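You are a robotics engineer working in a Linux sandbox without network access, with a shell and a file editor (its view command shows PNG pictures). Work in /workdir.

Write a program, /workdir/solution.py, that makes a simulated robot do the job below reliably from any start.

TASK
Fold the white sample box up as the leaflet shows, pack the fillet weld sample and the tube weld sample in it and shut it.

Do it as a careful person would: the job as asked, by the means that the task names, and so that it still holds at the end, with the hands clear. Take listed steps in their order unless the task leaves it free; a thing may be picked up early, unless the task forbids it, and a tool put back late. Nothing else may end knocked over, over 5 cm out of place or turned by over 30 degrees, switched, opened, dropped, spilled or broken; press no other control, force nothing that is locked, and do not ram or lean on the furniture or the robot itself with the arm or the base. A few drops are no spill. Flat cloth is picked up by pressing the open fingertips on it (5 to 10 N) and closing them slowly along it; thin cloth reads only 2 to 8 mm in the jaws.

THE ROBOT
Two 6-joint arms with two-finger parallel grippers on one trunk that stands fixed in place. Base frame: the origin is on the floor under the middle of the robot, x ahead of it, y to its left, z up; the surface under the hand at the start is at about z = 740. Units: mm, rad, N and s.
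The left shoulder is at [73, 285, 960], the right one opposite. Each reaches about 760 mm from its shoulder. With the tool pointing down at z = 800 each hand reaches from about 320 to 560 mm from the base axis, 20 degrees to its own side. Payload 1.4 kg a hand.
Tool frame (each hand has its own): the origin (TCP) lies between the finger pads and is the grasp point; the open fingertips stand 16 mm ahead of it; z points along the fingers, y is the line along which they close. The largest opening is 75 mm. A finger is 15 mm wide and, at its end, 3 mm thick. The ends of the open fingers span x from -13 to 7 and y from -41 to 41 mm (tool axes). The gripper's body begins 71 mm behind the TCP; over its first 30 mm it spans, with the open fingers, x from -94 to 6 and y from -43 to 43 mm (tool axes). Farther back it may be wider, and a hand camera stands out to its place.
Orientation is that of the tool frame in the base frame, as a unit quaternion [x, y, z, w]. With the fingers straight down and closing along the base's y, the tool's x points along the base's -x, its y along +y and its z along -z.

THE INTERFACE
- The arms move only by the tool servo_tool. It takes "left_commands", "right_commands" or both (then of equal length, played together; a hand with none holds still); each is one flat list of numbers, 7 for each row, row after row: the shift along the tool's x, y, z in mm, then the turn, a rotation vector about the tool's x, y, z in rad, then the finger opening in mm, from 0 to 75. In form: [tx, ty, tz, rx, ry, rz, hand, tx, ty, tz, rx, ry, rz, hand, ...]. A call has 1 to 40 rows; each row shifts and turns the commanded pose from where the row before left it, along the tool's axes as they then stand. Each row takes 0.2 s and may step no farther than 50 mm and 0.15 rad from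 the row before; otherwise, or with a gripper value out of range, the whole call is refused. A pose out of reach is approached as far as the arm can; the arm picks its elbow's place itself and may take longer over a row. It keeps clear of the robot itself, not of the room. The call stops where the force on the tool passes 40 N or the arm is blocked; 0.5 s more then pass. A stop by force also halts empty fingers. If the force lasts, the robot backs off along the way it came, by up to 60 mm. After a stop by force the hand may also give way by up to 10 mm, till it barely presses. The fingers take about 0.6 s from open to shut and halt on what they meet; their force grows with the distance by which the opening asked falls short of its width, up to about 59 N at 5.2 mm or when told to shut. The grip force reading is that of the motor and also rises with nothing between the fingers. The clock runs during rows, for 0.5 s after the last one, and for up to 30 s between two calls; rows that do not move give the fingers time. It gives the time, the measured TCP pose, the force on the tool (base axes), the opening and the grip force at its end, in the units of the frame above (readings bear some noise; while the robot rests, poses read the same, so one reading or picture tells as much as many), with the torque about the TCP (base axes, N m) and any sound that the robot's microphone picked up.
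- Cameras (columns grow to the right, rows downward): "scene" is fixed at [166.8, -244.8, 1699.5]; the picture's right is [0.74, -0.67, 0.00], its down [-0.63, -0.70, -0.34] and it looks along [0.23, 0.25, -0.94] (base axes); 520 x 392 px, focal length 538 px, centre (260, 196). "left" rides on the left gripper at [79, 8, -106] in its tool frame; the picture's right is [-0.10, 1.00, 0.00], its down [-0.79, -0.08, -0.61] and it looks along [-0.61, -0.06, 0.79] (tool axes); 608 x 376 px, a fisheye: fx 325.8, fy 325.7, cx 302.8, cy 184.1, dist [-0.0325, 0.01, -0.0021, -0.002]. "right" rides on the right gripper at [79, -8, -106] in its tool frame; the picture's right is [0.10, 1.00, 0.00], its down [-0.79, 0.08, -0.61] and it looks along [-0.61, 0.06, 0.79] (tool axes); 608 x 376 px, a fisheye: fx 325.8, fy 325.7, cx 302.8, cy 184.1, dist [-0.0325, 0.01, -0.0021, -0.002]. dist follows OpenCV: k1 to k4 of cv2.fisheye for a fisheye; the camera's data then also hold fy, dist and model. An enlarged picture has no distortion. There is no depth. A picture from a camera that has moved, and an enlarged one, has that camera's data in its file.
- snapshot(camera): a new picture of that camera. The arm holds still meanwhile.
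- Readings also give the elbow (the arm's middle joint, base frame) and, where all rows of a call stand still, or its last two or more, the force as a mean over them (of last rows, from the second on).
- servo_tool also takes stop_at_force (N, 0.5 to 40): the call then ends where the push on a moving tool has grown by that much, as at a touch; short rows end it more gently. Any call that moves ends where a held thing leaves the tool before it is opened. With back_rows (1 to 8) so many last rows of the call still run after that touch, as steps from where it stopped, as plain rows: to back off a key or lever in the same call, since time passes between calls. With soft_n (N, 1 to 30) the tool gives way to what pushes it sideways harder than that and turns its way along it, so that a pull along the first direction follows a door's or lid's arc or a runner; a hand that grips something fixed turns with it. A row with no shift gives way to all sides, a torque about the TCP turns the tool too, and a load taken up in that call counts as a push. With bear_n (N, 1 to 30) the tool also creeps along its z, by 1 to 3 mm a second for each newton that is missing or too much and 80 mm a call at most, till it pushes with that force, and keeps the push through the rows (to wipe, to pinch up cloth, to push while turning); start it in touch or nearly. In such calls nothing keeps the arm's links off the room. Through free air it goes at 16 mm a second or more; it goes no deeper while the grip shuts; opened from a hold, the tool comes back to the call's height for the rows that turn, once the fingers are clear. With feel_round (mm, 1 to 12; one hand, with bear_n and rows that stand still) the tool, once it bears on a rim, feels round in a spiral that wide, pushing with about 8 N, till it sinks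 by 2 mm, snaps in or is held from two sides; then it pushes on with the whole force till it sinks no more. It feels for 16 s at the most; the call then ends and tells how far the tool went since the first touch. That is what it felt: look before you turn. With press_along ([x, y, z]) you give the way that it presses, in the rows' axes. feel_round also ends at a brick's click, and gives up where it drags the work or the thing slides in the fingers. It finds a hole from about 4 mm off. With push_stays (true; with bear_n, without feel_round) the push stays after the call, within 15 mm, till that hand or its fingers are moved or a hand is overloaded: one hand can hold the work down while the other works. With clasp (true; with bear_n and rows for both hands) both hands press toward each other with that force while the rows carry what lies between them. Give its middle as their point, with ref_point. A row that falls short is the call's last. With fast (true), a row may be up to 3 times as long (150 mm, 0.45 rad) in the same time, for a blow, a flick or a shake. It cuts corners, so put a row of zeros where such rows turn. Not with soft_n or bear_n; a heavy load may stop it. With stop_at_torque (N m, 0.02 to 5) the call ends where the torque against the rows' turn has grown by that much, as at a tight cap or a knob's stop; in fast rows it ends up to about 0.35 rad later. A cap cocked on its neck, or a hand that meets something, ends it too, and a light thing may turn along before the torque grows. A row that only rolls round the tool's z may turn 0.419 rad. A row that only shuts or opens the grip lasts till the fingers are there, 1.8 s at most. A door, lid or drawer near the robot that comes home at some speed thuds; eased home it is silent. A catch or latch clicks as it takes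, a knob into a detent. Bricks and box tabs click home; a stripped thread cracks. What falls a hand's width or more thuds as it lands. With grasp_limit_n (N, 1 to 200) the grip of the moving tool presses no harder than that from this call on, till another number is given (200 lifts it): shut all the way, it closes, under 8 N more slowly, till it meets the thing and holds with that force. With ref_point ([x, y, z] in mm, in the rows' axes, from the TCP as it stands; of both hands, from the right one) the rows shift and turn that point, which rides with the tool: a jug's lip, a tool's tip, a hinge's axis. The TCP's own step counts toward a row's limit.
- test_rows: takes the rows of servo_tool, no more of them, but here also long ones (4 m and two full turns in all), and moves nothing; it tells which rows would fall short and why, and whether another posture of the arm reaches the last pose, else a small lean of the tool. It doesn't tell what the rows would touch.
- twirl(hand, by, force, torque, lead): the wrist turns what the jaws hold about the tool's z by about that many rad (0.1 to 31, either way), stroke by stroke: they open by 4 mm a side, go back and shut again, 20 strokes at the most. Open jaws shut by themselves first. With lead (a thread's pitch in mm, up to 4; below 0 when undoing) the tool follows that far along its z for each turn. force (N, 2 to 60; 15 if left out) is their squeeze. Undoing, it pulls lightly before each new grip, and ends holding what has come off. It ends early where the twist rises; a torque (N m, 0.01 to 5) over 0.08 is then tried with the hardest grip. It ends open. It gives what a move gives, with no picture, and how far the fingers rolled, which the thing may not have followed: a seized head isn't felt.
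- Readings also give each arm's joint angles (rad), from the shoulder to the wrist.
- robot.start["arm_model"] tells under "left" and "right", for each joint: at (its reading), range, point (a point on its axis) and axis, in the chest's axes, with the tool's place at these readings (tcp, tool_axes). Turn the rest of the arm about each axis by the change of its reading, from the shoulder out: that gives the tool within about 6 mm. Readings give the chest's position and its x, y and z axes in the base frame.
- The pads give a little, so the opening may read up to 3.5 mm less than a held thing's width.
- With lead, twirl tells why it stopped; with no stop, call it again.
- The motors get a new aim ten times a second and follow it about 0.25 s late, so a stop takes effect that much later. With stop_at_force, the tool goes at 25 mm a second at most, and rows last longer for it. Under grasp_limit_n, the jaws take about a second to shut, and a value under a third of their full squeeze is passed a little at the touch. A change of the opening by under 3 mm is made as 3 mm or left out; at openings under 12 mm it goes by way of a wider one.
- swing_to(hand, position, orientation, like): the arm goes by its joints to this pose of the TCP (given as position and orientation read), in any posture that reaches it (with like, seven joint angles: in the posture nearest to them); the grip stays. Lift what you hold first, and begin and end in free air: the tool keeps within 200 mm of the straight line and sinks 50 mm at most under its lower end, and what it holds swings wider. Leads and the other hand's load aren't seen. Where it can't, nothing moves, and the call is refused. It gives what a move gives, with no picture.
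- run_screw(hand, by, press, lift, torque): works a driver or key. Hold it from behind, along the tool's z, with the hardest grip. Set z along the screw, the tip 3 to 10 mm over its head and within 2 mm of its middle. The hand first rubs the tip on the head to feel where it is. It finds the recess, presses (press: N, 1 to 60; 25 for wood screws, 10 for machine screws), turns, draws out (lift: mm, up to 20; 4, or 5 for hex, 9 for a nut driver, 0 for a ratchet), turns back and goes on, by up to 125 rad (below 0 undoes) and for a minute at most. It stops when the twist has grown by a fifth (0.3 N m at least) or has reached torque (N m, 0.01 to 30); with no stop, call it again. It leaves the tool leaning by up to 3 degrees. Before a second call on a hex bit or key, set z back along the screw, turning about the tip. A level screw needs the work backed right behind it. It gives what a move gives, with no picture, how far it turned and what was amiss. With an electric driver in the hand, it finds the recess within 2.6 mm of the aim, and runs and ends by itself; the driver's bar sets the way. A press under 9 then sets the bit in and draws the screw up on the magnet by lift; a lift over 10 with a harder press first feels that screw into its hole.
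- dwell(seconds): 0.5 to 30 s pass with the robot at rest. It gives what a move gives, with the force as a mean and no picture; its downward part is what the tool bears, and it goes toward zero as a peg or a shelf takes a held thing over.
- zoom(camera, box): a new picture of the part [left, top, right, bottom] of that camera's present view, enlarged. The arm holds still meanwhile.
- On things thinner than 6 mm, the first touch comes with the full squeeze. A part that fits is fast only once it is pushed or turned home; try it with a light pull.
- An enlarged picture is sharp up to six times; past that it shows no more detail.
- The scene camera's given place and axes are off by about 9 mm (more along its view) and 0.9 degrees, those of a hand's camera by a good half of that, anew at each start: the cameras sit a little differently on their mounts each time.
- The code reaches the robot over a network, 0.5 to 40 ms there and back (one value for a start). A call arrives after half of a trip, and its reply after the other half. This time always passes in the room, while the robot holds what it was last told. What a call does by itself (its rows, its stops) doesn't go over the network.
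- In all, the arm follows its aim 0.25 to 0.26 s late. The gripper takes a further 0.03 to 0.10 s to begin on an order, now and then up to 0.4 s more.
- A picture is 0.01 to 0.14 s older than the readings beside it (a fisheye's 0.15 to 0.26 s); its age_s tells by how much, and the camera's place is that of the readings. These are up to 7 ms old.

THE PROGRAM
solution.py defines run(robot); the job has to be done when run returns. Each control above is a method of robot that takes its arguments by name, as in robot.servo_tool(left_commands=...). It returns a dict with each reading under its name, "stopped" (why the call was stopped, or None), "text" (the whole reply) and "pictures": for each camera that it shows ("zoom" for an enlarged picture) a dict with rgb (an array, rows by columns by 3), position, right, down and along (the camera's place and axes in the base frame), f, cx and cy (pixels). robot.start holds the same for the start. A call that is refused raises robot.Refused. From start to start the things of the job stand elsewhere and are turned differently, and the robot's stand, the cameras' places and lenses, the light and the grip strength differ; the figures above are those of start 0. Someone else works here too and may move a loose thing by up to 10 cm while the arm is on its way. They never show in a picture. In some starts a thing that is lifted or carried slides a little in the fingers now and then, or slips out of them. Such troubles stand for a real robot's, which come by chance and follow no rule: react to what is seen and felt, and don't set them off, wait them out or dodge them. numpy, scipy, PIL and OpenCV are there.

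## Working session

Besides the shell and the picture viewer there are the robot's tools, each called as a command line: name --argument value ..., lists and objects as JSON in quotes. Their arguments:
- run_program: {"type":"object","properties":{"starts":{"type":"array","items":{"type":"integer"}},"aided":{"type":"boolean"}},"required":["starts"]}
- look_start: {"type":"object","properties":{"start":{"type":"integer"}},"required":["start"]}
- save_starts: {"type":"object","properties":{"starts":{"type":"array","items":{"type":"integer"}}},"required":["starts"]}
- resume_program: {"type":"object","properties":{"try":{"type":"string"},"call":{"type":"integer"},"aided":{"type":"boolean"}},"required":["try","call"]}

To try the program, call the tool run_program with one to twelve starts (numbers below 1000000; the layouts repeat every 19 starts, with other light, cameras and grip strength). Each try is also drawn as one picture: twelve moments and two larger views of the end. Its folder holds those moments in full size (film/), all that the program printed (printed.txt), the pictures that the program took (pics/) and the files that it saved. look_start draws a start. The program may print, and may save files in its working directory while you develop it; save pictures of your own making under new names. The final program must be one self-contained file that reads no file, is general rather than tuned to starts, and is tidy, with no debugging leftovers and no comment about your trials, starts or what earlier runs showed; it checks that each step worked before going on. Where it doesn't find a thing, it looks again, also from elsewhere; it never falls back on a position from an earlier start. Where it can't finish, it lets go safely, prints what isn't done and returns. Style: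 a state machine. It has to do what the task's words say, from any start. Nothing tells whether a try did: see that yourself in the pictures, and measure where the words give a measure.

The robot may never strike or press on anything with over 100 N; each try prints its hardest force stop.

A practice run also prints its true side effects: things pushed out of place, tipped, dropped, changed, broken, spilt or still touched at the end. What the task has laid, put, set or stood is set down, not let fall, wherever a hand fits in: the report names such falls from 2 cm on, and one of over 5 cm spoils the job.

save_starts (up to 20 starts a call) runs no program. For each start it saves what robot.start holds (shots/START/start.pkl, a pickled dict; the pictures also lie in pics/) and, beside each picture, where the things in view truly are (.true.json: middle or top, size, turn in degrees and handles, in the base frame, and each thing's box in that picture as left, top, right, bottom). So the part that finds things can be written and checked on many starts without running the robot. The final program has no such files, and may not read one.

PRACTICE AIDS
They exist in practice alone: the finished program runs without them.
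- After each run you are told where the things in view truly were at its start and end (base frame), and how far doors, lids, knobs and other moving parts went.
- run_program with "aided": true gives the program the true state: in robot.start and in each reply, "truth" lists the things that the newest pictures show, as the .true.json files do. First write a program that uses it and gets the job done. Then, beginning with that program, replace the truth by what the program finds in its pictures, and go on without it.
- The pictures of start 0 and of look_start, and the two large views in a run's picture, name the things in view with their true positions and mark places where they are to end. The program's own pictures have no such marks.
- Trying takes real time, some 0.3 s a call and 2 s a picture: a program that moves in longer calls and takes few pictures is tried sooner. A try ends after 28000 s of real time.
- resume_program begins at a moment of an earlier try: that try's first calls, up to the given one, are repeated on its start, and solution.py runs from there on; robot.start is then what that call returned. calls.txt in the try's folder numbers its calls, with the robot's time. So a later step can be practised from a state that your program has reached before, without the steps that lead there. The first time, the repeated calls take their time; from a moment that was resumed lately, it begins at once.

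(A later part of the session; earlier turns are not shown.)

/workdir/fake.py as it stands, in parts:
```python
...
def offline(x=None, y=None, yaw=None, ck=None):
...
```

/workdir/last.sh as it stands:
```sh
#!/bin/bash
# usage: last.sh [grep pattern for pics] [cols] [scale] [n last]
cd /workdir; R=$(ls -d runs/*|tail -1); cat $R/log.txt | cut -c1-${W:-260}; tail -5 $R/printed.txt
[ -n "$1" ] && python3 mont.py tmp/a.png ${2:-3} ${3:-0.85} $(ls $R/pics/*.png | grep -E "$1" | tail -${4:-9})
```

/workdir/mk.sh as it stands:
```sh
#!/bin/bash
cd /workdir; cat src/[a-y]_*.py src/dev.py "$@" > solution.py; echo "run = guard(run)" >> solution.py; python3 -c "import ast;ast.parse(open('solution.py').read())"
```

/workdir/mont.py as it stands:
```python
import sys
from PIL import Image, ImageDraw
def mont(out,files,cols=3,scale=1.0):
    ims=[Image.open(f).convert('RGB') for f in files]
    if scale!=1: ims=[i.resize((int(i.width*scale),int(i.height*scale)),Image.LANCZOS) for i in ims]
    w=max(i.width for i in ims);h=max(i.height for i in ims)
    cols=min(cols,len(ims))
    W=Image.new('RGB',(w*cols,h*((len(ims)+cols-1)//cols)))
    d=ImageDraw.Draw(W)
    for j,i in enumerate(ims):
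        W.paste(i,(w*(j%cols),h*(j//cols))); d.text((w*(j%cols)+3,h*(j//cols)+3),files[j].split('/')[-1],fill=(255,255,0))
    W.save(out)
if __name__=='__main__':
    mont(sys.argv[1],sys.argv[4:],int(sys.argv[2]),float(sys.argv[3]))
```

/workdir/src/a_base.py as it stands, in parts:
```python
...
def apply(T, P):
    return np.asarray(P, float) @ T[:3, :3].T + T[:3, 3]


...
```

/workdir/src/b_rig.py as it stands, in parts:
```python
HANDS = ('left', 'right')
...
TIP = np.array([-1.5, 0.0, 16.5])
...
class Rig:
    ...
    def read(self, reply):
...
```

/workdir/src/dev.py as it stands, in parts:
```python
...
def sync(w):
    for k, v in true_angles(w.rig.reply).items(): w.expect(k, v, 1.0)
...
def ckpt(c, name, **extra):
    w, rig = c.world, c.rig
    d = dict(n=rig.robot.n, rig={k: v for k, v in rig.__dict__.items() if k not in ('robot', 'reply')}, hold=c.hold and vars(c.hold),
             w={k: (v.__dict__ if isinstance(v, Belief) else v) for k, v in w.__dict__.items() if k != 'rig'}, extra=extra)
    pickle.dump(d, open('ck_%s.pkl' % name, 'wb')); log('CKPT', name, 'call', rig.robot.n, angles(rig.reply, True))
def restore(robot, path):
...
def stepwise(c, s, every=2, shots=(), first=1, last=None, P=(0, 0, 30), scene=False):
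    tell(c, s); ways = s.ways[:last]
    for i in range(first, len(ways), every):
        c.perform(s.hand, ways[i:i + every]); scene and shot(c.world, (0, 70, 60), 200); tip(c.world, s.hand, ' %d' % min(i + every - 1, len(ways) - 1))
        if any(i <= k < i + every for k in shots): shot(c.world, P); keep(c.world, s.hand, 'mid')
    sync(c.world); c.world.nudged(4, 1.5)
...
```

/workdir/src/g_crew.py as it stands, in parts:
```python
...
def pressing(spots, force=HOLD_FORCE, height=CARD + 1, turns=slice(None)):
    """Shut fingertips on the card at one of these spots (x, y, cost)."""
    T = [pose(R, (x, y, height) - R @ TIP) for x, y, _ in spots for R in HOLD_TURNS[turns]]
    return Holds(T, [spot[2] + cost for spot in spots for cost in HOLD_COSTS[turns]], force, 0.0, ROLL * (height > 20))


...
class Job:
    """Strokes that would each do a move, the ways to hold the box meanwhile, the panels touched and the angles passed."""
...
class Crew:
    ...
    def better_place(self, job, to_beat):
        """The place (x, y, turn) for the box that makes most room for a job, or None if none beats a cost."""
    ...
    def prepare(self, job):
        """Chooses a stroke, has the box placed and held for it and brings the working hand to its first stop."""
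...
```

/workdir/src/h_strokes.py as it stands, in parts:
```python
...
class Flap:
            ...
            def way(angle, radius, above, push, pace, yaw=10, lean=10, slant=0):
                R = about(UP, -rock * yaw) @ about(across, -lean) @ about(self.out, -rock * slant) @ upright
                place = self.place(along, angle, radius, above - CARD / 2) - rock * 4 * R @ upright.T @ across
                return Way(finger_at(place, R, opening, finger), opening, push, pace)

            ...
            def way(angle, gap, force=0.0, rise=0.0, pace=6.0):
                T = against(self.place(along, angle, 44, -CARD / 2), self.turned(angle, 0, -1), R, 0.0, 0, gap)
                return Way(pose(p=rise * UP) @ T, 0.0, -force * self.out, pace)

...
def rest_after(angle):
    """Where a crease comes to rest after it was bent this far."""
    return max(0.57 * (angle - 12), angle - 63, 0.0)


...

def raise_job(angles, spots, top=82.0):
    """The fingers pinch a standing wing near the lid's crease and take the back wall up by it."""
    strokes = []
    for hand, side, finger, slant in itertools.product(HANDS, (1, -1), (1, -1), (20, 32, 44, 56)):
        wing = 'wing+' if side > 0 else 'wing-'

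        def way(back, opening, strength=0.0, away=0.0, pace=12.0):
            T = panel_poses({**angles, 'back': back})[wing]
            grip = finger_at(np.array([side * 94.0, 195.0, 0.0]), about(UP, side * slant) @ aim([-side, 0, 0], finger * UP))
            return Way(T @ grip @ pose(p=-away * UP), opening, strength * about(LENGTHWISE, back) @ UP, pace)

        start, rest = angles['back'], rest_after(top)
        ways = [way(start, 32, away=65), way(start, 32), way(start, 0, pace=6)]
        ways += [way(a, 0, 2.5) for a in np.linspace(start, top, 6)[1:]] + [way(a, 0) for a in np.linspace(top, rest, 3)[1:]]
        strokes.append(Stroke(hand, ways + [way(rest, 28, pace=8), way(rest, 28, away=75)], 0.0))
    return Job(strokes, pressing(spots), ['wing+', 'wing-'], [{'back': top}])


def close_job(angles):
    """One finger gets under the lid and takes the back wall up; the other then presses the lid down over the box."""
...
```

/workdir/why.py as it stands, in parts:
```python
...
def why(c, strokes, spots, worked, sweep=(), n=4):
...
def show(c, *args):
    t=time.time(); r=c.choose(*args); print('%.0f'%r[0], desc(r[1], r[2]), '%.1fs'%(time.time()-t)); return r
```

```bash
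cd /workdir; cat exp13.py t21.py why.py fake.py; cat src/c_model.py
```

```text
def run(robot):
    c, w, rig = restore(robot, '058/flap'); sync(w)
    stepwise(c, c.prepare(raise_job(w.angles)), 3, scene=True); ckpt(c, 'raised')
    s = c.prepare(close_job(w.angles))
    stepwise(c, s, 2, last=12, scene=True); h = c.hold.hand; ckpt(c, 'held')
    hold, c.hold = c.hold, None
    rig.move(h, Way(hold.anchor, 0.0), Way(hold.anchor, 20.0, pace=6), *c.readings(h, [Way(hold.over(30), 20.0, pace=8), Way(pose(p=(0, -90, 0)) @ hold.over(40), 75.0, pace=14)])); tip(w, h, 'left')
    ckpt(c, 'half')
    for i in range(12, len(s.ways)):
        c.perform(s.hand, s.ways[i:i + 1]); shot(w, (0, 0, 60), 130); tip(w, s.hand, ' %d' % i)
    keep(w, h, 'mid'); ckpt(c, 'down')
exec(open('/workdir/why.py').read())
c,w,rig=offline(ck='058/flap'); c.hold=None
job=raise_job(w.angles,[(0,14,0)])
why(c,job.strokes,None,job.worked,n=8)
for s in job.strokes[:1]+job.strokes[8:9]:
    for x in s.ways[:9]: print(apply(x.T,TIP), x.T[:3,2], x.opening)
exec(open('/workdir/fake.py').read())
def why(c, strokes, spots, worked, sweep=(), n=4):
    w=c.world; rows=[]; B=w.box; card=c.card(worked)
    for s in strokes:
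        p=c.poses(s.hand,s.ways)
        asked=loaded(s.hand,p.q,np.array([x.push for x in s.ways])@B[:3,:3].T)
        parts=dict(stretch=4*w.joints(s.hand,p.T)[1],bend=np.degrees(np.minimum(p.q[:,2],asked[:,2])-FOREARM_BEND)-5,turn=spare_turn(p.q),turnA=spare_turn(asked)+4,trunk=np.minimum(trunk_gap(p.read),trunk_gap(p.asked))-3,
                   table=(p.true[:, :, 2] - RADII - TABLE)[:, PAST_FINGERS].min(1),card=p.gap_to(card,8))
        T=s.ways[2].T
        rows.append((-min(v.min() for v in parts.values()),'%s z%s x%s w%d '%(s.hand[0],(T[:3,2]*10).round().astype(int),(T[:3,0]*10).round().astype(int),s.ways[2].opening)+' '.join('%s %.0f@%d'%(k,v.min(),v.argmin()) for k,v in parts.items() if v.min()<25)))
    for r in sorted(rows)[:n]: print('   ',r[1])
def state(w, **A): w.belief.x[ANGLES]=[A.get(k,0) for k in CREASES]
def show(c, *args):
    t=time.time(); r=c.choose(*args); print('%.0f'%r[0], desc(r[1], r[2]), '%.1fs'%(time.time()-t)); return r
# offline stand-in: a robot that follows its commands exactly (no contact), for planning checks
exec(open('/workdir/viz.py').read())
import time
class Fake:
    Refused = RuntimeError
    def __init__(self, at=None):
        self.at = {h: (STANDBY[h] if at is None else at[h]).copy() for h in HANDS}; self.w = {h: 75.0 for h in HANDS}; self.n = 0; self.rows = 0
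        self.start = self.reply()
    def reply(self):
        r = dict(text='', stopped=None)
        for h in HANDS:
            r.update({h + '_position': self.at[h][:3, 3], h + '_orientation': Rotation.from_matrix(self.at[h][:3, :3]).as_quat(), h + '_force': [0] * 3, h + '_torque': [0] * 3,
                      h + '_width': self.w[h], h + '_gripper_force': 0, h + '_joint angles': np.insert(joints_for(h, self.at[h])[0], 2, 0)})
        return r
    def servo_tool(self, **k):
        self.n += 1; self.rows += max(len(k.get(h + '_commands', [])) for h in HANDS) // 7
        for h in HANDS: self.at[h] = self.rig.goal[h].copy(); self.w[h] = self.rig.opening[h]
        return self.reply()
World.look = lambda *a, **k: None
def offline(x=None, y=None, yaw=None, ck=None):
    if ck:
        run, name = ck.split('/'); d = pickle.load(open(glob.glob('/workdir/runs/%s*/ck_%s.pkl' % (run, name))[0], 'rb'))
        f = Fake(d['rig']['at']); rig = Rig(f); rig.__dict__.update(d['rig']); w = World(rig); b = d['w'].pop('belief'); w.__dict__.update(d['w']); w.belief.__dict__.update(b); c = Crew(w)
        if d['hold']: c.hold = Hold(None, None, 23.0, 0.0); c.hold.__dict__.update(d['hold'])
    else:
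        f = Fake(); rig = Rig(f); w = World(rig); c = Crew(w); w.belief.x[:3] = x, y, math.radians(yaw)
    f.rig = rig
    return c, w, rig
def desc(s, h=None):
    if s is None: return 'NONE'
    T = s.ways[2].T
    return '%s z%s x%s' % (s.hand[0], (T[:3, 2] * 10).round().astype(int), (T[:3, 0] * 10).round().astype(int)) + (' hold %s z%s x%s' % (apply(h.T, TIP)[:2].round(), (h.T[:3, 2] * 10).round().astype(int), (h.T[:3, 0] * 10).round().astype(int)) if h else '')


TABLE = 740.0
CARD = 3.0


def mirrored(points):
    return [(-x, y) for x, y in points]


def flipped(points):
    return [(x, -y) for x, y in points]


def whole(half):
    return half + mirrored(half)[::-1]


SIDE_SHAPE = [(76.5, -78.2), (135.0, -78.2), (135.0, 78.2), (76.5, 78.2)]
EAR_SHAPE = [(79.7, 78.2), (132.7, 78.2), (132.7, 118.0), (122.5, 137.4), (79.7, 137.4)]
WING_SHAPE = [(72.0, 145.2), (82.0, 147.2), (92.0, 153.7), (102.0, 165.0), (112.0, 180.0), (122.3, 200.0), (122.3, 266.0), (72.0, 285.5)]
# name: (parent, a point of the crease, its axis, the outline on the flat blank)
PANELS = {
    'base': (None, None, None, whole([(76.5, -81.5), (76.5, 81.5)])),
    'side+': ('base', (76.5, 0), (0, -1), SIDE_SHAPE),
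    'side-': ('base', (-76.5, 0), (0, 1), mirrored(SIDE_SHAPE)),
    'back ear+': ('side+', (0, 78.2), (1, 0), EAR_SHAPE),
    'back ear-': ('side-', (0, 78.2), (1, 0), mirrored(EAR_SHAPE)),
    'front ear+': ('side+', (0, -78.2), (-1, 0), flipped(EAR_SHAPE)),
    'front ear-': ('side-', (0, -78.2), (-1, 0), flipped(mirrored(EAR_SHAPE))),
    'front': ('base', (0, -81.5), (-1, 0), whole([(78.0, -139.8), (78.0, -81.5)])),
    'top': ('front', (0, -139.8), (-1, 0), whole([(74.0, -146.5), (74.0, -139.8)])),
    'inner': ('top', (0, -146.5), (-1, 0), whole([(71.0, -202.0), (74.0, -146.5)])),
    'back': ('base', (0, 81.5), (1, 0), whole([(76.5, 81.5), (76.5, 139.8)])),
    'lid': ('back', (0, 139.8), (1, 0), whole([(72.0, 139.8), (72.0, 293.0)])),
    'wing+': ('lid', (72.0, 0), (0, -1), WING_SHAPE),
    'wing-': ('lid', (-72.0, 0), (0, 1), mirrored(WING_SHAPE)),
    'flap': ('lid', (0, 293.0), (1, 0), whole([(67.0, 293.0), (55.5, 341.5)])),
}


def panel_poses(angles):
    """Where each panel of the flat blank (mid-plane at z = 0) lies in the box frame, for crease angles in degrees."""
    poses = {}
    for name, (parent, point, axis, _) in PANELS.items():
        if parent is None:
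            poses[name] = pose(p=(0, 0, CARD / 2))
        else:
            R = rot(np.array([*axis, 0.0]) * math.radians(angles.get(name, 0.0)))
            p = np.array([*point, 0.0])
            poses[name] = poses[parent] @ pose(R, p - R @ p)
    return poses


class Camera:
    """A picture with its lens."""

    def __init__(self, picture):
        self.rgb = np.asarray(picture['rgb'])
        axes = np.column_stack([picture['right'], picture['down'], picture['along']])
        u, _, vt = np.linalg.svd(axes)
        self.T = pose(u @ vt, picture['position'])
        self.f = np.array([picture['f'], picture.get('fy', picture['f'])], float)
        self.centre = np.array([picture['cx'], picture['cy']], float) - 0.5
        self.dist = np.asarray(picture['dist'], float) if picture.get('model') == 'fisheye' else None
        self.size = np.array(self.rgb.shape[1::-1])

    def pixels(self, P):
        """Pixels of points given in the camera's frame."""
        if self.dist is None:
            return self.centre + self.f * P[..., :2] / np.maximum(P[..., 2:], 1e-3)
        r = np.maximum(np.hypot(P[..., 0], P[..., 1]), 1e-9)
        t = np.minimum(np.arctan2(r, P[..., 2]), 1.4)
        k, s = self.dist, t * t
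        return self.centre + self.f * P[..., :2] * (t * (1 + s * (k[0] + s * (k[1] + s * (k[2] + s * k[3])))) / r)[..., None]

    def rays(self, uv):
        """Unit rays, in the camera's frame, through pixels."""
        m = (np.asarray(uv, float) - self.centre) / self.f
        if self.dist is None:
            d = np.concatenate([m, np.ones_like(m[..., :1])], -1)
            return d / np.linalg.norm(d, axis=-1, keepdims=True)
        r = np.maximum(np.linalg.norm(m, axis=-1), 1e-9)
        t, k = r.copy(), self.dist
        for _ in range(8):
            s = t * t
            t = r / (1 + s * (k[0] + s * (k[1] + s * (k[2] + s * k[3]))))
        return np.concatenate([m * (np.sin(t) / r)[..., None], np.cos(t)[..., None]], -1)
```

```bash
cd /workdir; cat src/e_world.py src/f_plan.py
```

```text
# The filter's state: the box, its creases, the scene camera's error and, for each arm, its errors.
BOX, ANGLES, SCENE = slice(0, 3), slice(3, 17), slice(17, 23)
ARM = {'left': 23, 'right': 51}
OFFSET, SAG, FOOT, MOUNT, PLAY = 0, 6, 10, 16, 22
ARM_SIGMA = np.array([0.02, 0.02, 0.02, 0.04, 0.03, 0.03] + [0.002, 0.002, 0.015, 0.01] + [4.0] * 3 + [0.012] * 3
                     + [3.5] * 3 + [0.006] * 3 + [0.0035, 0.003, 0.003, 0.009, 0.006, 0.006])
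SCENE_SIGMA = np.array([8.0, 8.0, 12.0, 0.012, 0.012, 0.012])
TIP_CORNER = np.array([6.0, 38.8, 16.0])
SETTLE = (14, 10, 7, 5, 4, 3, 3)


def skew(v):
    return np.array([[0, -v[2], v[1]], [v[2], 0, -v[0]], [-v[1], v[0], 0]])


def joint_slip(hand, q, x, play):
    """How far the joints truly stand from their readings, and the weight's torque on the four that it bends."""
    e = x[ARM[hand]:ARM[hand] + len(ARM_SIGMA)]
    T, points, axes = arm_at(hand, q)
    p = np.moveaxis(points, -2, 0)
    masses = (((p[1] + p[2]) / 2, 1.4, 1), ((p[2] + p[3]) / 2, 1.0, 2), (p[4], 0.6, 3), (p[4] + 66 * T[..., :3, 2], 0.8, 5))
    load = np.stack([sum(-9.81e-3 * m * dot(cross(c - p[j], UP), axes[..., j, :]) for c, m, last in masses if last >= j)
                     for j in range(1, 5)], -1)
    slip = e[OFFSET:SAG] + play * e[PLAY:] + 0 * q
    slip[..., 1:5] += e[SAG:FOOT] * load
    return slip, load


def foot_error(hand, x):
    e = x[ARM[hand] + FOOT:ARM[hand] + MOUNT]
    return pose(p=e[:3]) @ turned_about(ROOT * [1, SIDE[hand], 1], e[3:])


def arm_truth(hand, read, x, play=1.0):
    """The true tool pose for a read one, and how a point riding on the tool moves with the arm's errors."""
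    q = joints_for(hand, read)[0]
    slip, load = joint_slip(hand, q, x, play)
    points, axes = arm_at(hand, q)[1:]

    def jacobian(at):
        J = np.zeros((6, len(ARM_SIGMA)))
        J[:, OFFSET:SAG] = np.vstack([cross(axes, at - points).T, axes.T])
        J[:, SAG:FOOT] = J[:, 1:5] * load
        J[:, FOOT:MOUNT] = np.eye(6)
        J[:3, FOOT + 3:MOUNT] = -skew(at - points[0])
        J[:, PLAY:] = J[:, OFFSET:SAG] * play
        return J

    return foot_error(hand, x) @ arm_at(hand, q + slip)[0], jacobian


class Belief:
    """A mean and a covariance, with how well they explained the last pictures."""

    def __init__(self, x, P):
        self.x, self.P = x.copy(), P.copy()
        self.seen, self.matched = np.zeros(len(NAMES)), np.zeros(len(NAMES))
        self.share = self.score = 0.0

    def loosen(self, index, sigma, value=None):
        """Adds doubt to one entry; with a value, starts it afresh."""
        if value is not None:
            self.x[index] = value
            self.P[index, :] = self.P[:, index] = 0
        self.P[index, index] += sigma ** 2

    def panel_share(self, name):
        k = NAMES.index(name)
        return self.matched[k] / max(self.seen[k], 1.0)


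class World:
    """What is known of the box and of the robot's own errors, kept up from pictures."""

    def __init__(self, rig):
        self.rig = rig
        sigma = np.concatenate([[200.0, 200.0, 1.0], np.full(14, 0.3), SCENE_SIGMA, ARM_SIGMA, ARM_SIGMA])
        self.belief = Belief(np.zeros(len(sigma)), np.diag(sigma ** 2))
        self.mount = {h: pose(aim([-0.6095, -0.0598 * SIDE[h], 0.7906], [-0.787, -0.0767 * SIDE[h], -0.6124]),
                              [79.4, 7.8 * SIDE[h], -106.3]) for h in HANDS}
        self.last_look = {h: rig.at[h].copy() for h in HANDS}
        self.clutter = np.zeros((0, 3))

    @property
    def box(self):
        return box_pose(self.belief.x)

    @property
    def angles(self):
        return dict(zip(CREASES, self.belief.x[ANGLES]))

    def expect(self, crease, value, sigma):
        self.belief.loosen(3 + CREASES.index(crease), sigma, value)

    def nudged(self, mm, degrees):
        """The box may have moved by about this much."""
        for index, sigma in enumerate((mm, mm, math.radians(degrees))):
            self.belief.loosen(index, sigma)

    def free_for(self, places):
        return (places[:, 0] > 280) & (places[:, 0] < 540) & (places[:, 1] > -200) & (places[:, 1] < 200)

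    def kept_play(self, hand, read):
        step = inv(self.last_look[hand]) @ read
        return 0.8 * math.exp(-np.linalg.norm(step[:3, 3]) / 150 - np.linalg.norm(rotvec(step[:3, :3])) / 0.6)

    def tool(self, hand, read=None):
        read = self.rig.at[hand] if read is None else read
        return arm_truth(hand, read, self.belief.x, self.kept_play(hand, read))[0]

    def joints(self, hand, T, play=0.0):
        """The joint readings at which the tool truly stands at T, and the arm's stretch left."""
        true, stretch = joints_for(hand, inv(foot_error(hand, self.belief.x)) @ T)
        q = true - joint_slip(hand, true, self.belief.x, play)[0]
        return true - joint_slip(hand, q, self.belief.x, play)[0], stretch

    def reading_for(self, hand, T):
        """The pose that the readings show when the tool truly stands at T."""
        rough = arm_at(hand, self.joints(hand, T)[0])[0]
        return arm_at(hand, self.joints(hand, T, self.kept_play(hand, rough))[0])[0]

    def camera(self, view, x):
        """The true place of a view's camera, and its twist by the state."""
        J = np.zeros((6, len(x)))
        if view.read is None:
            J[:, SCENE] = np.eye(6)
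            e, T = x[SCENE], view.cam.T
            return pose(rot(e[3:]) @ T[:3, :3], T[:3, 3] + e[:3]), J
        first = ARM[view.name]
        tool, jacobian = arm_truth(view.name, view.read, x)
        C = tool @ self.true_mount(view.name, x)
        J[:, first:first + len(ARM_SIGMA)] = jacobian(C[:3, 3])
        J[:3, first + MOUNT:first + MOUNT + 3] = J[3:, first + MOUNT + 3:first + PLAY] = tool[:3, :3]
        return C, J

    def true_mount(self, hand, x):
        e, M = x[ARM[hand] + MOUNT:ARM[hand] + PLAY], self.mount[hand]
        return pose(rot(e[3:]) @ M[:3, :3], M[:3, 3] + e[:3])

    def view(self, name, picture):
        """Prepares a picture: notes the hand's pose and blanks out what the robot hides."""
        cam, b = Camera(picture), self.belief
        view = View(name, cam, None if name == 'scene' else cam.T @ inv(self.mount[name]))
        if view.read is not None:
            kept = self.kept_play(name, view.read)
            part = slice(ARM[name] + PLAY, ARM[name] + len(ARM_SIGMA))
            b.x[part] *= kept
            b.P[part, :] *= kept
            b.P[:, part] *= kept
            b.P[part, part] += (1 - kept ** 2) * np.diag(ARM_SIGMA[PLAY:] ** 2)
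            self.last_look[name] = view.read
        back = inv(self.camera(view, b.x)[0])
        for h in HANDS:
            if h == name:
                hulls = [apply(inv(self.true_mount(h, b.x)), p) for p in gripper_hulls(self.rig.width[h])]
            else:
                hulls = [apply(back, p) for p in arm_hulls(h, self.tool(h), self.rig.width[h])]
            view.usable[hull_mask(cam, hulls, 4)] = 0
        return view

    def fit(self, views, prior, start=None, reaches=SETTLE):
        """The belief after laying the model's edges on those in the views."""
        x = (prior.x if start is None else start).copy()
        root = np.linalg.cholesky(prior.P + 1e-12 * np.eye(len(x)))
        information = np.eye(len(x))
        for reach in reaches:
            rows = []
            for view in views:
                C, twist = self.camera(view, x)
                index, uv, normal, J_view, J_state, density = project_edges(view, C, x[:17])
                if len(index):
                    shift, strength = nearest_edges(view, uv, normal, reach)
                    J = J_view @ twist
                    J[:, :17] += J_state
                    rows.append((J @ root, shift, strength * density))
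            if not rows:
                break
            J, shift, weight = (np.concatenate(part) for part in zip(*rows))
            pull = np.linalg.solve(root, prior.x - x)
            step = np.zeros(len(x))
            for width in (0.6 * reach, 0.4 * reach, 0.25 * reach):
                w = weight / (1 + ((shift - J @ step) / width) ** 2) ** 2 / (2.0 + 0.3 * reach * reach)
                information = np.eye(len(x)) + (J.T * w) @ J
                step = np.linalg.solve(information, pull + J.T @ (w * shift))
            x += root @ step
        result = Belief(x, root @ np.linalg.solve(information, root.T))
        result.P = (result.P + result.P.T) / 2
        for view in views:
            index, uv, normal, _, _, density = project_edges(view, self.camera(view, x)[0], x[:17])
            if len(index):
                shift, strength = nearest_edges(view, uv, normal, 3)
                hit = density * strength * np.exp(-0.5 * (shift / 1.2) ** 2)
                result.seen += np.bincount(EDGE_PANEL[index], density, len(NAMES))
                result.matched += np.bincount(EDGE_PANEL[index], hit, len(NAMES))
        result.share = result.matched.sum() / max(result.seen.sum(), 1.0)
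        surprise = np.sum(np.linalg.solve(root, x - prior.x) ** 2)
        result.score = result.matched.sum() - 0.3 * result.seen.sum() - 0.5 * surprise
        return result

    def see_fingertips(self, hand, picture):
        """Finds how the hand's camera sits from where the open fingertips show; True if both did."""
        cam, b = Camera(picture), self.belief
        corners = np.array([TIP_CORNER * [1, s, 1] + [0, s * (self.rig.width[hand] - 75) / 2, 0] for s in (1, -1)])

        def shown(x):
            return cam.pixels(apply(inv(self.true_mount(hand, x)), corners))

        found = [fingertip(cam.rgb, uv) for uv in shown(b.x)]
        if any(tip is None for tip in found):
            return False
        J = np.zeros((4, len(b.x)))
        for k in range(ARM[hand] + MOUNT, ARM[hand] + PLAY):
            step = 1e-3 * np.eye(len(b.x))[k]
            J[:, k] = (shown(b.x + step) - shown(b.x)).ravel() / 1e-3
        miss = (np.array(found) - shown(b.x)).ravel()
        S = J @ b.P @ J.T + 0.6 ** 2 * np.eye(4)
        if miss @ np.linalg.solve(S, miss) > 25:
            return False
        gain = b.P @ J.T @ np.linalg.inv(S)
        b.x += gain @ miss
        b.P -= gain @ S @ gain.T
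        return True


def fingertip(rgb, near, reach=30):
    """The point of the dark finger that rises into the window round near, or None."""
    left, top = int(near[0]) - reach, int(near[1]) - reach
    zoom = 4
    grey = cv2.resize(rgb[top:top + 2 * reach + 20, left:left + 2 * reach, 0].astype(np.float32), None,
                      fx=zoom, fy=zoom, interpolation=cv2.INTER_CUBIC)
    dark, light = np.percentile(grey[-20 * zoom:], 15), np.median(grey[:reach * zoom])
    if light < 1.6 * dark + 15:
        return None
    count, labels, stats, _ = cv2.connectedComponentsWithStats((grey < (dark + light) / 2).astype(np.uint8))
    rising = [k for k in range(1, count) if stats[k, 1] + stats[k, 3] == len(grey) and stats[k, 1] > 2 * zoom]
    if not rising:
        return None
    k = max(rising, key=lambda k: stats[k, 4])
    row = stats[k, 1]
    widths = [np.sum(labels[min(row + d * zoom, len(grey) - 1)] == k) / zoom for d in (2, 12)]
    if not (3 < widths[0] < 12 and 9 < widths[1] < 24):
        return None
    column = np.flatnonzero(labels[row + zoom] == k).mean()
    return np.array([left + (column + 0.5) / zoom - 0.5, top + row / zoom - 0.5])


# Balls (x, y, z, radius) round one finger and round the gripper in the tool frame, and round the wrist at its knuckle.
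FINGER_BALLS = np.array([(7, -9, 4, 5), (-4, 9, -3, 10), (0, 20, -58, 8), (-36, 16, -46, 9), (-58, 28, -78, 7)], float)
GRIPPER_BALLS = np.array([(x, s * y, z, r) for x, y, z, r in ((-15, 43, -94, 11), (-51, 33, -101, 8), (-98, 30, -74, 11))
                          for s in (1, -1)] + [(-44, 0, -152, 30), (-54, 11, -159, 35), (88, 3, -129, 13), (40, 0, -116, 11)], float)
WRIST_BALLS = np.array([(73, 0, 0, 36), (53, 0, -43, 30), (8, 0, -64, 50)], float)
FOREARM_STOPS = np.array([0.2, 0.4, 0.6, 0.8, 1.0])
RADII = np.concatenate([FINGER_BALLS[:, 3], FINGER_BALLS[:, 3], GRIPPER_BALLS[:, 3], WRIST_BALLS[:, 3], [26, 26, 26, 30, 40]])
PAST_FINGERS = slice(2 * len(FINGER_BALLS), None)
PLATFORM = np.array([[-100.0, -450.0, 823.0], [164.0, 450.0, 865.0]])
LENS = np.array([82.0, 0.0, -116.0])
AMPLE, TRUNK_MARGIN = 25.0, 12.0


def arm_balls(hand, q, opening):
    T, points, axes = arm_at(hand, q)
    shift = np.asarray(opening)[..., None, None] * [0, 0.5, 0] + np.zeros(q.shape[:-1] + (1, 3))
    local = np.concatenate([(FINGER_BALLS[:, :3] + shift) * [1, s, 1] for s in (1, -1)]
                           + [GRIPPER_BALLS[:, :3] * [1, SIDE[hand], 1] + 0 * shift], -2)
    elbow, wrist, knuckle = (points[..., k, None, :] for k in (2, 3, 4))
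    ahead = -SIDE[hand] * axes[..., 4, None, :]
    return np.concatenate([local @ np.swapaxes(T[..., :3, :3], -1, -2) + T[..., None, :3, 3],
                           knuckle - WRIST_BALLS[:, :1] * ahead + WRIST_BALLS[:, 2:3] * (knuckle - wrist) / WRIST,
                           wrist + FOREARM_STOPS[:, None] * (elbow - wrist)], -2)


def outside(excess):
    """The distance from a box, given how far a point lies beyond each pair of its faces."""
    return np.linalg.norm(np.maximum(excess, 0), axis=-1) + np.minimum(excess.max(-1), 0)


def trunk_gap(balls):
    platform = outside(np.maximum(PLATFORM[0] - balls, balls - PLATFORM[1]))
    post = outside(np.stack([np.hypot(balls[..., 0] - ROOT[0], np.abs(balls[..., 1]) - ROOT[1]) - 57,
                             np.maximum(balls[..., 2] - 1023, 880 - balls[..., 2])], -1))
    return (np.minimum(platform, post) - RADII).min(-1)


def arms_gap(one, other):
    """The least gap between one arm along its whole way and each pose of the other."""
    a = one.reshape(-1, 3)
    square = dot(a, a) + dot(other, other)[..., None] - 2 * other @ a.T
    gaps = np.sqrt(np.maximum(square, 0)) - np.tile(RADII, len(a) // len(RADII))
    return (gaps.min(-1) - RADII).min(-1) + 6


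def gripper_gap(points, opening):
    """How far points in the tool frame are from the fingers, the gripper's body and its camera."""
    x, y, z = np.moveaxis(points, -1, 0)
    across = np.abs(y) - opening / 2
    back, thick = np.interp(z, (-62, -8, 16), (-75, -24, -13)), np.interp(z, (-62, -8, 16), (33, 9, 3.5))
    finger = np.maximum.reduce([x - 7, 0.8 * (back - x), -across, 0.93 * (across - thick), z - 16, -62 - z])
    body = np.maximum.reduce([x - 7, -94 - x, np.abs(y) - np.maximum(45, opening / 2 + 36), z + 62, -200 - z])
    return np.minimum.reduce([finger, body, np.linalg.norm(points - LENS, axis=-1) - 24])


def panel_points(outline, spacing=9.0):
    low, high = outline.min(0), outline.max(0)
    grid = np.stack(np.meshgrid(*(np.linspace(a, b, 2 + int((b - a) / spacing)) for a, b in zip(low, high))), -1).reshape(-1, 2)
    flat = np.vstack([grid[depth_inside(outline, grid) > -0.1], outline])
    return np.column_stack([flat, np.zeros(len(flat))])


PANEL_POINTS = dict(zip(NAMES, map(panel_points, OUTLINES)))


def card_points(angles, but=()):
    """Points on the panels that stand up from the table, in the box frame."""
    points = np.vstack([apply(T, PANEL_POINTS[name]) for name, T in panel_poses(angles).items() if name not in but])
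    return points[points[:, 2] > 6]


def arm_room(world, hand, T):
    """A quick measure of the room that an arm has at poses, by its reach, its joints' ends and the trunk."""
    q, stretch = world.joints(hand, T)
    room = np.minimum.reduce([4 * stretch, np.degrees(q[:, 2] - FOREARM_BEND) - 5, spare_turn(q)])
    near = (room > 0) & (T[:, 0, 3] < 360)
    room[near] = np.minimum(room[near], trunk_gap(arm_balls(hand, q[near], 30.0)) - TRUNK_MARGIN)
    return room


class Poses:
    """Poses of one hand in the base frame, with how much room the arm has at each."""

    def __init__(self, world, hand, T, opening, push, point=TIP):
        self.hand, self.T, self.opening = hand, T, opening + np.zeros(len(T))
        self.q, stretch = world.joints(hand, T)
        asked = loaded(hand, self.q, push + np.zeros((len(T), 3)), point)
        self.read, self.asked = arm_balls(hand, self.q, self.opening), arm_balls(hand, asked, self.opening)
        self.true = arm_balls(hand, joints_for(hand, T)[0], self.opening)
        bend = np.minimum(self.q[:, 2], asked[:, 2]) - FOREARM_BEND
        offset = np.linalg.norm(self.asked[:, 0] - self.read[:, 0], axis=1)
        self.room = np.minimum.reduce([4 * stretch, np.degrees(bend) - 5, spare_turn(self.q), spare_turn(asked) + 4,
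                                       (MOST_OFFSET + 35 - offset) / 2, np.where(T[:, 2, :3] @ TIP + T[:, 2, 3] > TABLE - 3, np.inf, 0),
                                       np.minimum(trunk_gap(self.read), trunk_gap(self.asked)) - TRUNK_MARGIN,
                                       (self.true[:, :, 2] - RADII - TABLE)[:, PAST_FINGERS].min(1)])

    def pick(self, index):
        part = copy.copy(self)
        for name, value in vars(self).items():
            setattr(part, name, value if name == 'hand' else value[index])
        return part

    def gap_to(self, points, ease=0.0):
        """The room left to these points of the base frame; ease is added for light things that are meant to be near."""
        if not len(points):
            return np.full(len(self.T), AMPLE)
        local = (points - self.T[:, None, :3, 3]) @ self.T[:, :3, :3]
        arm, radii = self.true[:, -10:], RADII[-10:]
        square = dot(points, points) + dot(arm, arm)[..., None] - 2 * arm @ points.T
        gap = np.minimum(gripper_gap(local, self.opening[:, None]).min(1), (np.sqrt(np.abs(square.min(-1))) - radii).min(1))
        return gap + ease

    def gap_from(self, other):
        """The room between each of these poses and all of the other hand's."""
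        return np.minimum(arms_gap(other.asked, self.asked) - 6, arms_gap(other.true, self.true) - 14)


def tightness(room):
    """What little room costs; none at all rules a pose out."""
    return np.where(room > 0, np.maximum(AMPLE - room, 0) ** 2 / AMPLE, np.inf)
```

```bash
cd /workdir; cat src/a_base.py src/i_pack.py; cat exp9.py
```

```text
import copy
import itertools
import math
import numpy as np
import cv2
from scipy.spatial.transform import Rotation

LENGTHWISE, CROSSWISE, UP = np.eye(3)


def unit(v):
    v = np.asarray(v, float)
    return v / np.linalg.norm(v)


def dot(a, b):
    return np.sum(a * b, -1)


def cross(a, b):
    a, b = np.asarray(a, float), np.asarray(b, float)
    return a[..., [1, 2, 0]] * b[..., [2, 0, 1]] - a[..., [2, 0, 1]] * b[..., [1, 2, 0]]


def level(azimuth):
    return np.stack([np.cos(azimuth), np.sin(azimuth), 0.0 * azimuth], -1)


def tipped(out, angle):
    """Straight up, tipped toward out by an angle."""
    angle = np.asarray(angle)[..., None]
    return out * np.sin(angle) + UP * np.cos(angle)


def rot(vec):
    return cv2.Rodrigues(np.asarray(vec, float))[0]


def about(axis, degrees):
    return rot(np.asarray(axis, float) * math.radians(degrees))


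def rotvec(R):
    return Rotation.from_matrix(R).as_rotvec()


def pose(R=None, p=(0, 0, 0)):
    T = np.eye(4)
    if R is not None:
        T[:3, :3] = R
    T[:3, 3] = p
    return T


def inv(T):
    return pose(T[:3, :3].T, -T[:3, :3].T @ T[:3, 3])


def apply(T, P):
    return np.asarray(P, float) @ T[:3, :3].T + T[:3, 3]


def aim(along, closing):
    """Tool orientation with the fingers along one direction, closing along the other."""
    z = unit(along)
    y = unit(np.asarray(closing, float) - z * np.dot(closing, z))
    return np.column_stack([cross(y, z), y, z])


def blend(A, B, s):
    turn = rotvec(A[:3, :3].T @ B[:3, :3])
    return pose(A[:3, :3] @ rot(s * turn), A[:3, 3] + s * (B[:3, 3] - A[:3, 3]))


def wrap(a):
    return (a + math.pi) % (2 * math.pi) - math.pi


SIDE = {'left': 1.0, 'right': -1.0}
JOINT_LOW = np.array([-2.583, -1.536, 0.035, -1.536, 0.035, -2.059])
JOINT_HIGH = np.array([3.019, 2.059, 3.054, 1.536, 3.107, 2.059])
ROOT = np.array([60.0, 300.0, 960.0])
SHOULDER, UPPER_ARM, FOREARM, FOREARM_BEND, WRIST, HAND, CRANK = 20.0, 264.0, 252.25, 0.2402, 74.0, 166.35, 44.1


def joints_for(hand, T):
    """The six joint angles for tool poses, and how many mm of stretch the arm has left."""
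    s, x, z = SIDE[hand], T[..., :3, 0], T[..., :3, 2]
    knuckle = T[..., :3, 3] - HAND * z - CRANK * x - ROOT * [1, s, 1]
    azimuth = np.arctan2(knuckle[..., 1], knuckle[..., 0])
    out, across = level(azimuth), level(azimuth + math.pi / 2)
    pitch = np.arctan2(dot(z, out), z[..., 2]) % (2 * math.pi)
    r = dot(knuckle, out) - SHOULDER - WRIST * np.sin(pitch)
    h = knuckle[..., 2] - WRIST * np.cos(pitch)
    d = np.hypot(r, h)
    bend = np.arccos(np.clip((d * d - UPPER_ARM ** 2 - FOREARM ** 2) / (2 * UPPER_ARM * FOREARM), -1, 1))
    shoulder = np.arctan2(r, h) - np.arctan2(FOREARM * np.sin(bend), UPPER_ARM + FOREARM * np.cos(bend))
    elbow = bend + FOREARM_BEND
    ahead = tipped(out, pitch + math.pi / 2)
    roll = np.arctan2(dot(x, cross(z, ahead)), dot(x, ahead))
    yaw = math.pi / 2 + s * np.arcsin(np.clip(dot(z, across), -1, 1))
    return np.stack([-s * azimuth, shoulder, elbow, pitch - shoulder - elbow, yaw, -s * roll], -1), UPPER_ARM + FOREARM - d


def arm_at(hand, q):
    """For joint angles: the tool's pose, points on the six joint axes, and their directions."""
    s = SIDE[hand]
    out, across = level(-s * q[..., 0]), level(math.pi / 2 - s * q[..., 0])
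    root = ROOT * [1, s, 1] + 0 * out
    shoulder = root + SHOULDER * out
    elbow = shoulder + UPPER_ARM * tipped(out, q[..., 1])
    wrist = elbow + FOREARM * tipped(out, q[..., 1] + q[..., 2] - FOREARM_BEND)
    pitch = q[..., 1:4].sum(-1)
    link, ahead = tipped(out, pitch), tipped(out, pitch + math.pi / 2)
    knuckle = wrist + WRIST * link
    z = link * np.sin(q[..., 4:5]) - s * across * np.cos(q[..., 4:5])
    x = ahead * np.cos(q[..., 5:]) - s * cross(z, ahead) * np.sin(q[..., 5:])
    T = np.zeros(q.shape[:-1] + (4, 4))
    T[..., :3, :] = np.stack([x, cross(z, x), z, knuckle + HAND * z + CRANK * x], -1)
    T[..., 3, 3] = 1
    return (T, np.stack([root, shoulder, elbow, wrist, knuckle, knuckle], -2),
            np.stack([-s * UP + 0 * out, across, across, across, -s * ahead, -s * z], -2))


def joint_axes(hand, T):
    return arm_at(hand, joints_for(hand, T)[0])[1:]


# Pairs of places (x, y, turn) in the box; either sample may take either place of a pair.
BERTHS = [((0, -32, 0), (0, 40, 0)), ((-34, 8, 90), (34, 8, 90))]
CARRY_HEIGHT = 100.0


def on_table(x, y, degrees, height=0.0):
    return pose(about(UP, degrees), (x, y, height))


class Sample:
    """A weld sample: its size, how thick it is where it is gripped, and where it lies (a pose in the base frame)."""

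    def __init__(self, name, size, thickness, clearance):
        self.name, self.size, self.thickness, self.clearance = name, np.array(size, float), thickness, clearance
        self.T, self.berth = None, None

    def points(self):
        grid = np.array([(x, y, 1.0) for x in np.linspace(-0.5, 0.5, 7) for y in (-0.5, 0, 0.5)])
        return apply(self.T, grid * self.size)

    def grip(self, finger, slant, lean=0.0, skew=0.0):
        """The tool's pose in the sample's frame, with the fingers' lowest corner just clear of what is under them."""
        R = about(UP, skew) @ about(LENGTHWISE, lean) @ about(CROSSWISE, slant) @ aim(-UP, finger * CROSSWISE)
        T = finger_at(np.zeros(3), R)
        ends = np.vstack([(FINGER_END + [0, self.thickness / 2 + 6, 0]) * [1, s, 1] for s in (1, -1)])
        return pose(p=(self.clearance - apply(T, ends)[:, 2].min()) * UP) @ T


def plan_carry(crew, sample, berths, others):
    """The easiest way to take a sample to one of these places in the box: cost, hand, pick pose, set pose, berth."""
    world, card = crew.world, crew.card()
    grips = list(itertools.product((1, -1), range(-40, 41, 10)))
    turns = list(itertools.product((0, 12, -12, 24, -24), (0, 14, -14, 28, -28)))
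    picks = np.array([[sample.T @ sample.grip(*grip, *turn) for turn in turns] for grip in grips])
    pick_cost = np.array([[(slant / 20) ** 2 + (lean / 8) ** 2 + (skew / 10) ** 2 for lean, skew in turns] for _, slant in grips])
    ends = list(itertools.product(berths, (0, 180), (0, 10, -10), (0, 10, -10)))
    sets = np.array([[on_table(x, y, turn + flip, CARD) @ about_end(sample, tilt, lean) @ sample.grip(*grip)
                      for (x, y, turn), flip, tilt, lean in ends] for grip in grips])
    set_cost = np.array([(tilt / 5) ** 2 + (lean / 5) ** 2 for _, _, tilt, lean in ends])

    def room(hand, T, opening, height):
        flat = T.reshape(-1, 4, 4)
        stops = [Poses(world, hand, hovering(flat, h), opening, NO_PUSH) for h in (0, height)]
        gaps = [np.minimum.reduce([p.room, p.gap_to(card, 6), p.gap_to(others, 8)]) for p in stops]
        return np.minimum(*gaps).reshape(T.shape[:2])

    best = (np.inf, None, None, None, None)
    for hand in HANDS:
        taking = pick_cost + tightness(room(hand, picks, sample.thickness + 30, 60))
        if np.isfinite(taking).any():
            setting = set_cost + tightness(room(hand, world.box @ sets, sample.thickness + 14, 80))
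            total = taking.min(1) + setting.min(1)
            g = total.argmin()
            if total[g] < best[0]:
                k = setting[g].argmin()
                best = (total[g], hand, inv(sample.T) @ picks[g, taking[g].argmin()], sets[g, k], ends[k][0])
    return best


def about_end(sample, tilt, lean):
    """A sample tipped along and across its length, resting on its lowest edge."""
    rise = sample.size[:2] / 2 @ np.abs(np.sin(np.radians([tilt, lean])))
    return pose(about(CROSSWISE, tilt) @ about(LENGTHWISE, lean), rise * UP)


def carry(crew, sample, hand, pick, place):
    """Grips a sample and sets it down in the box; True if it was still held when it got there."""
    world, rig = crew.world, crew.rig
    wide, loose = sample.thickness + 30.0, sample.thickness + 14.0

    def go(*ways, **options):
        return rig.move(hand, *[Way(world.reading_for(hand, w.T), w.opening, w.push, w.pace) for w in ways], **options)

    def holding():
        return sample.thickness - 4 < rig.width[hand] < sample.thickness + 14 and rig.width[hand] > 1.0

    T = sample.T @ pick
    go(Way(hovering(T, 22), wide, pace=16))
    rig.settle(hand)
    go(Way(T, wide, pace=6))
    go(Way(T, 0.0, pace=6), rest=4)
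    tip(world, hand, 'grip')
    if not holding():
        go(Way(T, wide, pace=8), Way(hovering(T, 70), wide, pace=16))
        return False
    go(Way(hovering(T, 10), 0.0, UP, 6), Way(hovering(T, 70), 0.0, UP, 16))
    tip(world, hand, 'lifted')
    crew.travel(hand, world.box @ hovering(place, CARRY_HEIGHT), 0.0)
    world.look(hand)
    if not holding():
        return False
    crew.perform(hand, [Way(hovering(place, 10), 0.0, UP, 14), Way(place, 0.0, -2 * UP, 3)], rest=2)
    tip(world, hand, 'down')
    crew.perform(hand, [Way(place, loose, pace=4), Way(place, loose), Way(hovering(place, CARRY_HEIGHT), loose, pace=14)])
    return True


def run(robot):
    c, w, rig = restore(robot, '048/slant'); sync(w)
    PALM = np.array([-98.0, 0, -63])
    def at(x, z, a): return finger_at(np.array([x, -77.5, z]), about(Y, a) @ aim(-UP, Y))
    for z, f, op in ((23, 10, 14), (21, 19, 14), (21, 19, 9), (21, 19, 0), (21, 25, 0), (21, 25, 13), (21, 25, 0), (21, 0, 13)):
        c.perform('right', [Way(at(-48, z, 22), op, -f * UP, 4, PALM)], rest=3); tip(w, 'right', 'press %d op %d sq %.0f' % (f, op, rig.squeeze['right'])); A = true_angles(rig.reply); log('      ', A['front'], A['top'], A['inner'])
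    c.perform('right', [Way(at(-48, 30, 22), 36)], rest=3); tip(w, 'right', 'open')
    ckpt(c, 'end')
```

```bash
cd /workdir; python3 - <<'E'
import re
s=open('src/h_strokes.py').read()
s=s.replace('''def raise_job(angles, spots, top=82.0):''','''def raise_job(angles, spots):''')
s=s.replace('''    for hand, side, finger, slant in itertools.product(HANDS, (1, -1), (1, -1), (20, 32, 44, 56)):
''','''    for hand, side, finger, slant, top in itertools.product(HANDS, (1, -1), (1, -1), (20, 32, 44, 56), (80, 68, 58)):
''')
s=s.replace('''way(rest, 28, away=75)], 0.0))
    return Job(strokes, pressing(spots), ['wing+', 'wing-'], [{'back': top}])''','''way(rest, 28, away=75)], (80 - top) / 4))
    return Job(strokes, pressing(spots), ['wing+', 'wing-'], [{'back': 80}])''')
s=s.replace('''    return max(0.57 * (angle - 12), angle - 63, 0.0)''','''    return max(0.57 * (angle - 12), 0.0)''')
open('src/h_strokes.py','w').write(s)
E
cat > t21.py <<'E'
exec(open('/workdir/why.py').read())
c,w,rig=offline(ck='058/flap'); c.hold=None
job=raise_job(w.angles,[(0,14,0)])
why(c,job.strokes,None,job.worked,n=5)
r=show(c,job)
if r[1]:
    for x in r[1].ways: print(apply(x.T,TIP), x.T[:3,2], x.opening)
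print(c.better_place(job,r[0]))
E
python3 t21.py
```

```text
    l z[ 0 -7 -7] x[ 0  7 -7] w0 
    l z[ 0 -8 -6] x[ 0  6 -8] w0 table 17@1
    l z[ 0 -8 -6] x[ 0  6 -8] w0 table 17@1
    l z[ 0 -5 -8] x[ 0  8 -5] w0 turn 13@7 turnA 19@7
    l z[ 0 -7 -7] x[ 0  7 -7] w0 turn 7@7 turnA 14@7
22 l z[ 0 -8 -6] x[ 0  6 -8] hold [ 0. 14.] z[ 0  5 -8] x[-5 -7 -5] 0.3s
[-71.7 248.5  59.6] [-0.  -0.8 -0.6] 32
[-71.9 194.6  23.2] [-0.  -0.8 -0.6] 32
[-71.9 194.6  23.2] [-0.  -0.8 -0.6] 0
[-71.9 187.9  45.5] [-0.  -0.7 -0.7] 0
[-71.9 176.9  66. ] [-0.  -0.5 -0.8] 0
[-71.9 162.   83.9] [-0.  -0.4 -0.9] 0
[-71.9 143.8  98.4] [-0.  -0.2 -1. ] 0
[-71.9 123.  108.9] [-0.  0. -1.] 0
[-71.9 150.8  93.4] [-0.  -0.2 -1. ] 0
[-71.9 173.4  70.9] [-0.  -0.5 -0.9] 0
[-71.9 173.4  70.9] [-0.  -0.5 -0.9] 28
[-71.7 210.6 136. ] [-0.  -0.5 -0.9] 28
None
```

```bash
cd /workdir; cat > exp13.py <<'E'


def run(robot):
    c, w, rig = restore(robot, '058/flap'); sync(w)
    stepwise(c, c.prepare(raise_job(w.angles, [(0, 14, 0)])), 3, scene=True); ckpt(c, 'raised')
    s = c.prepare(close_job(w.angles))
    stepwise(c, s, 1, last=9, scene=True); h = c.hold.hand; ckpt(c, 'held')
E
./mk.sh exp13.py
```

```text
(no output)
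```

resume_program --try "058_start1" --call 392 --aided true

```text
start 1: the program ran to its end; ended at 970 s after 13 calls; force stops 1, the hardest at 40 N; side effects: sample box left dust is still touched; sb fillet is still touched; picture: runs/060_start1/film.png
truly, at the start (base frame, mm): white sample box middle [375.0, 14.0, 741.0], turned 35.0 degrees; fillet weld sample middle [452.0, -250.0, 749.0], turned 143.0 degrees; white sample box inside top [374.0, 16.0, 743.0], turned 35.0 degrees; tube weld sample middle [317.0, -239.0, 751.0], turned -115.0 degrees; white sample box left back ear middle [227.0, 41.0, 741.0], turned to 0.0 degrees (shut 90.0, open 0.0); white sample box back wall middle [311.0, 105.0, 741.0], turned to -0.0 degrees (shut 90.0, open 0.0); white sample box left side middle [289.0, -47.0, 741.0], turned to -0.0 degrees (shut 90.0, open 0.0); white sample box left lid wing middle [171.0, 139.0, 741.0], turned to 0.0 degrees (shut 90.0, open 0.0); white sample box lid middle [249.0, 191.0, 741.0], turned to 0.0 degrees (shut 90.0, open 0.0); white sample box right back ear middle [398.0, 163.0, 741.0], turned to 0.0 degrees (shut 90.0, open 0.0); white sample box left front ear middle [351.0, -134.0, 741.0], turned to -0.0 degrees (shut 90.0, open 0.0); white sample box right side middle [461.0, 76.0, 741.0], turned to -0.0 degrees (shut 90.0, open 0.0); white sample box front wall middle [439.0, -76.0, 741.0], turned to -0.0 degrees (shut 90.0, open 0.0); white sample box right lid wing middle [324.0, 248.0, 741.0], turned to 0.0 degrees (shut 90.0, open 0.0); white sample box wall top middle [458.0, -102.0, 741.0], turned to -0.0 degrees (shut 90.0, open 0.0); white sample box inner wall middle [476.0, -128.0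, 741.0], turned to -0.0 degrees (shut 90.0, open 0.0)
truly, at the end (base frame, mm): white sample box middle [390.0, -104.0, 741.0], turned -13.0 degrees; fillet weld sample middle [387.0, -113.0, 752.0], turned 167.0 degrees; tube weld sample middle [394.0, -66.0, 754.0], turned 167.0 degrees; white sample box left lid wing middle [355.0, 61.0, 853.0], turned to 91.7 degrees (shut 90.0, open 0.0); white sample box left side middle [315.0, -86.0, 771.0], turned to 88.2 degrees (shut 90.0, open 0.0); white sample box lid middle [428.0, 62.0, 839.0], turned to 24.6 degrees (shut 90.0, open 0.0); white sample box inner wall middle [373.0, -177.0, 773.0], turned to 104.2 degrees (shut 90.0, open 0.0); white sample box front wall middle [372.0, -184.0, 771.0], turned to 89.7 degrees (shut 90.0, open 0.0); white sample box right side middle [465.0, -121.0, 771.0], turned to 88.2 degrees (shut 90.0, open 0.0); white sample box wall top middle [372.0, -180.0, 800.0], turned to 74.9 degrees (shut 90.0, open 0.0); white sample box left back ear middle [361.0, -13.0, 771.0], turned to 83.0 degrees (shut 90.0, open 0.0); white sample box right back ear middle [455.0, -35.0, 771.0], turned to 83.0 degrees (shut 90.0, open 0.0); white sample box back wall middle [414.0, -1.0, 758.0], turned to 33.6 degrees (shut 90.0, open 0.0); white sample box lid flap middle [433.0, 81.0, 916.0], turned to 90.8 degrees (shut 90.0, open 0.0); white sample box right lid wing middle [495.0, 29.0, 853.0], turned to 89.8 degrees (shut 90.0, open 0.0); leaflet middle [710.0, 13.0, 873.0], turned -97.0 degrees
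truly, parts that move: white sample box left back ear turns from 90 (shut) to 0 (open) degrees: 0 at the start, 0 to 83 on the way, 83 at the end; white sample box back wall turns from 90 (shut) to 0 (open) degrees: -0 at the start, -0 to 33.7 on the way, 33.6 at the end; white sample box left side turns from 90 (shut) to 0 (open) degrees: -0 at the start, -0 to 89.2 on the way, 88.2 at the end; white sample box left lid wing turns from 90 (shut) to 0 (open) degrees: 0 at the start, 0 to 91.7 on the way, 91.7 at the end; white sample box lid turns from 90 (shut) to 0 (open) degrees: 0 at the start, 0 to 24.6 on the way, 24.6 at the end; white sample box right back ear turns from 90 (shut) to 0 (open) degrees: 0 at the start, 0 to 83 on the way, 83 at the end; white sample box left front ear turns from 90 (shut) to 0 (open) degrees: -0 at the start, -0 to 90.1 on the way, 90 at the end; white sample box right side turns from 90 (shut) to 0 (open) degrees: -0 at the start, -0 to 89.1 on the way, 88.2 at the end
```

```bash
cd /workdir; W=200 ./last.sh "zoom" 4 0.7 12 | grep -v "  look"
```

```text
  RESEED, share 0.35
  RESEED, share 0.42
stroke left z[ 0 -8 -6] x[ 0  6 -8] hold [ 0. 14.] z[ 0  5 -8] felt [ -1.  -0. -22.]
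 3 l tip [-70.5 189.7  44.9] w 2 miss [-1 -1  1] felt [ 1 -1  2] | S+=89 S-=89 be+=78 be-=78 fe-=90 F=90 T=89 I=91 B=12 w-=91 fl=91 box=391,-103,741,-14,0
 6 l tip [-73.1 154.3  84.3] w 2 miss [  1 -10  15] felt [-1 -3  8] | S+=88 S-=88 be+=80 be-=80 T=77 I=102 B=24 L=24 box=391,-103,742,-13,0
   !! call 405 servo_tool stopped in row 4 (right hand): the force on the tool passed its limit at 40 N (the readings are from after the stop); the commanded pose is now the measured one :: stopped in
ys[i:i + every]); scene and shot(c.world, (0, 70, 60), 200); tip(c.world, s.hand, ' %d' % min(i + every - 1, len(ways) - 1))
    ~~~~~~~~~^^^^^^^^^^^^^^^^^^^^^^^^^^^
  File "solution.py", line 1305, in perform
    raise Trouble(f'the {hand} hand was stopped at its work: {stop}')
<run_path>.Trouble: the left hand was stopped at its work: stopped in row 4 (right hand): the force on the tool passed its limit at 40 N (the readings are from after the stop); the commanded pose is n
```

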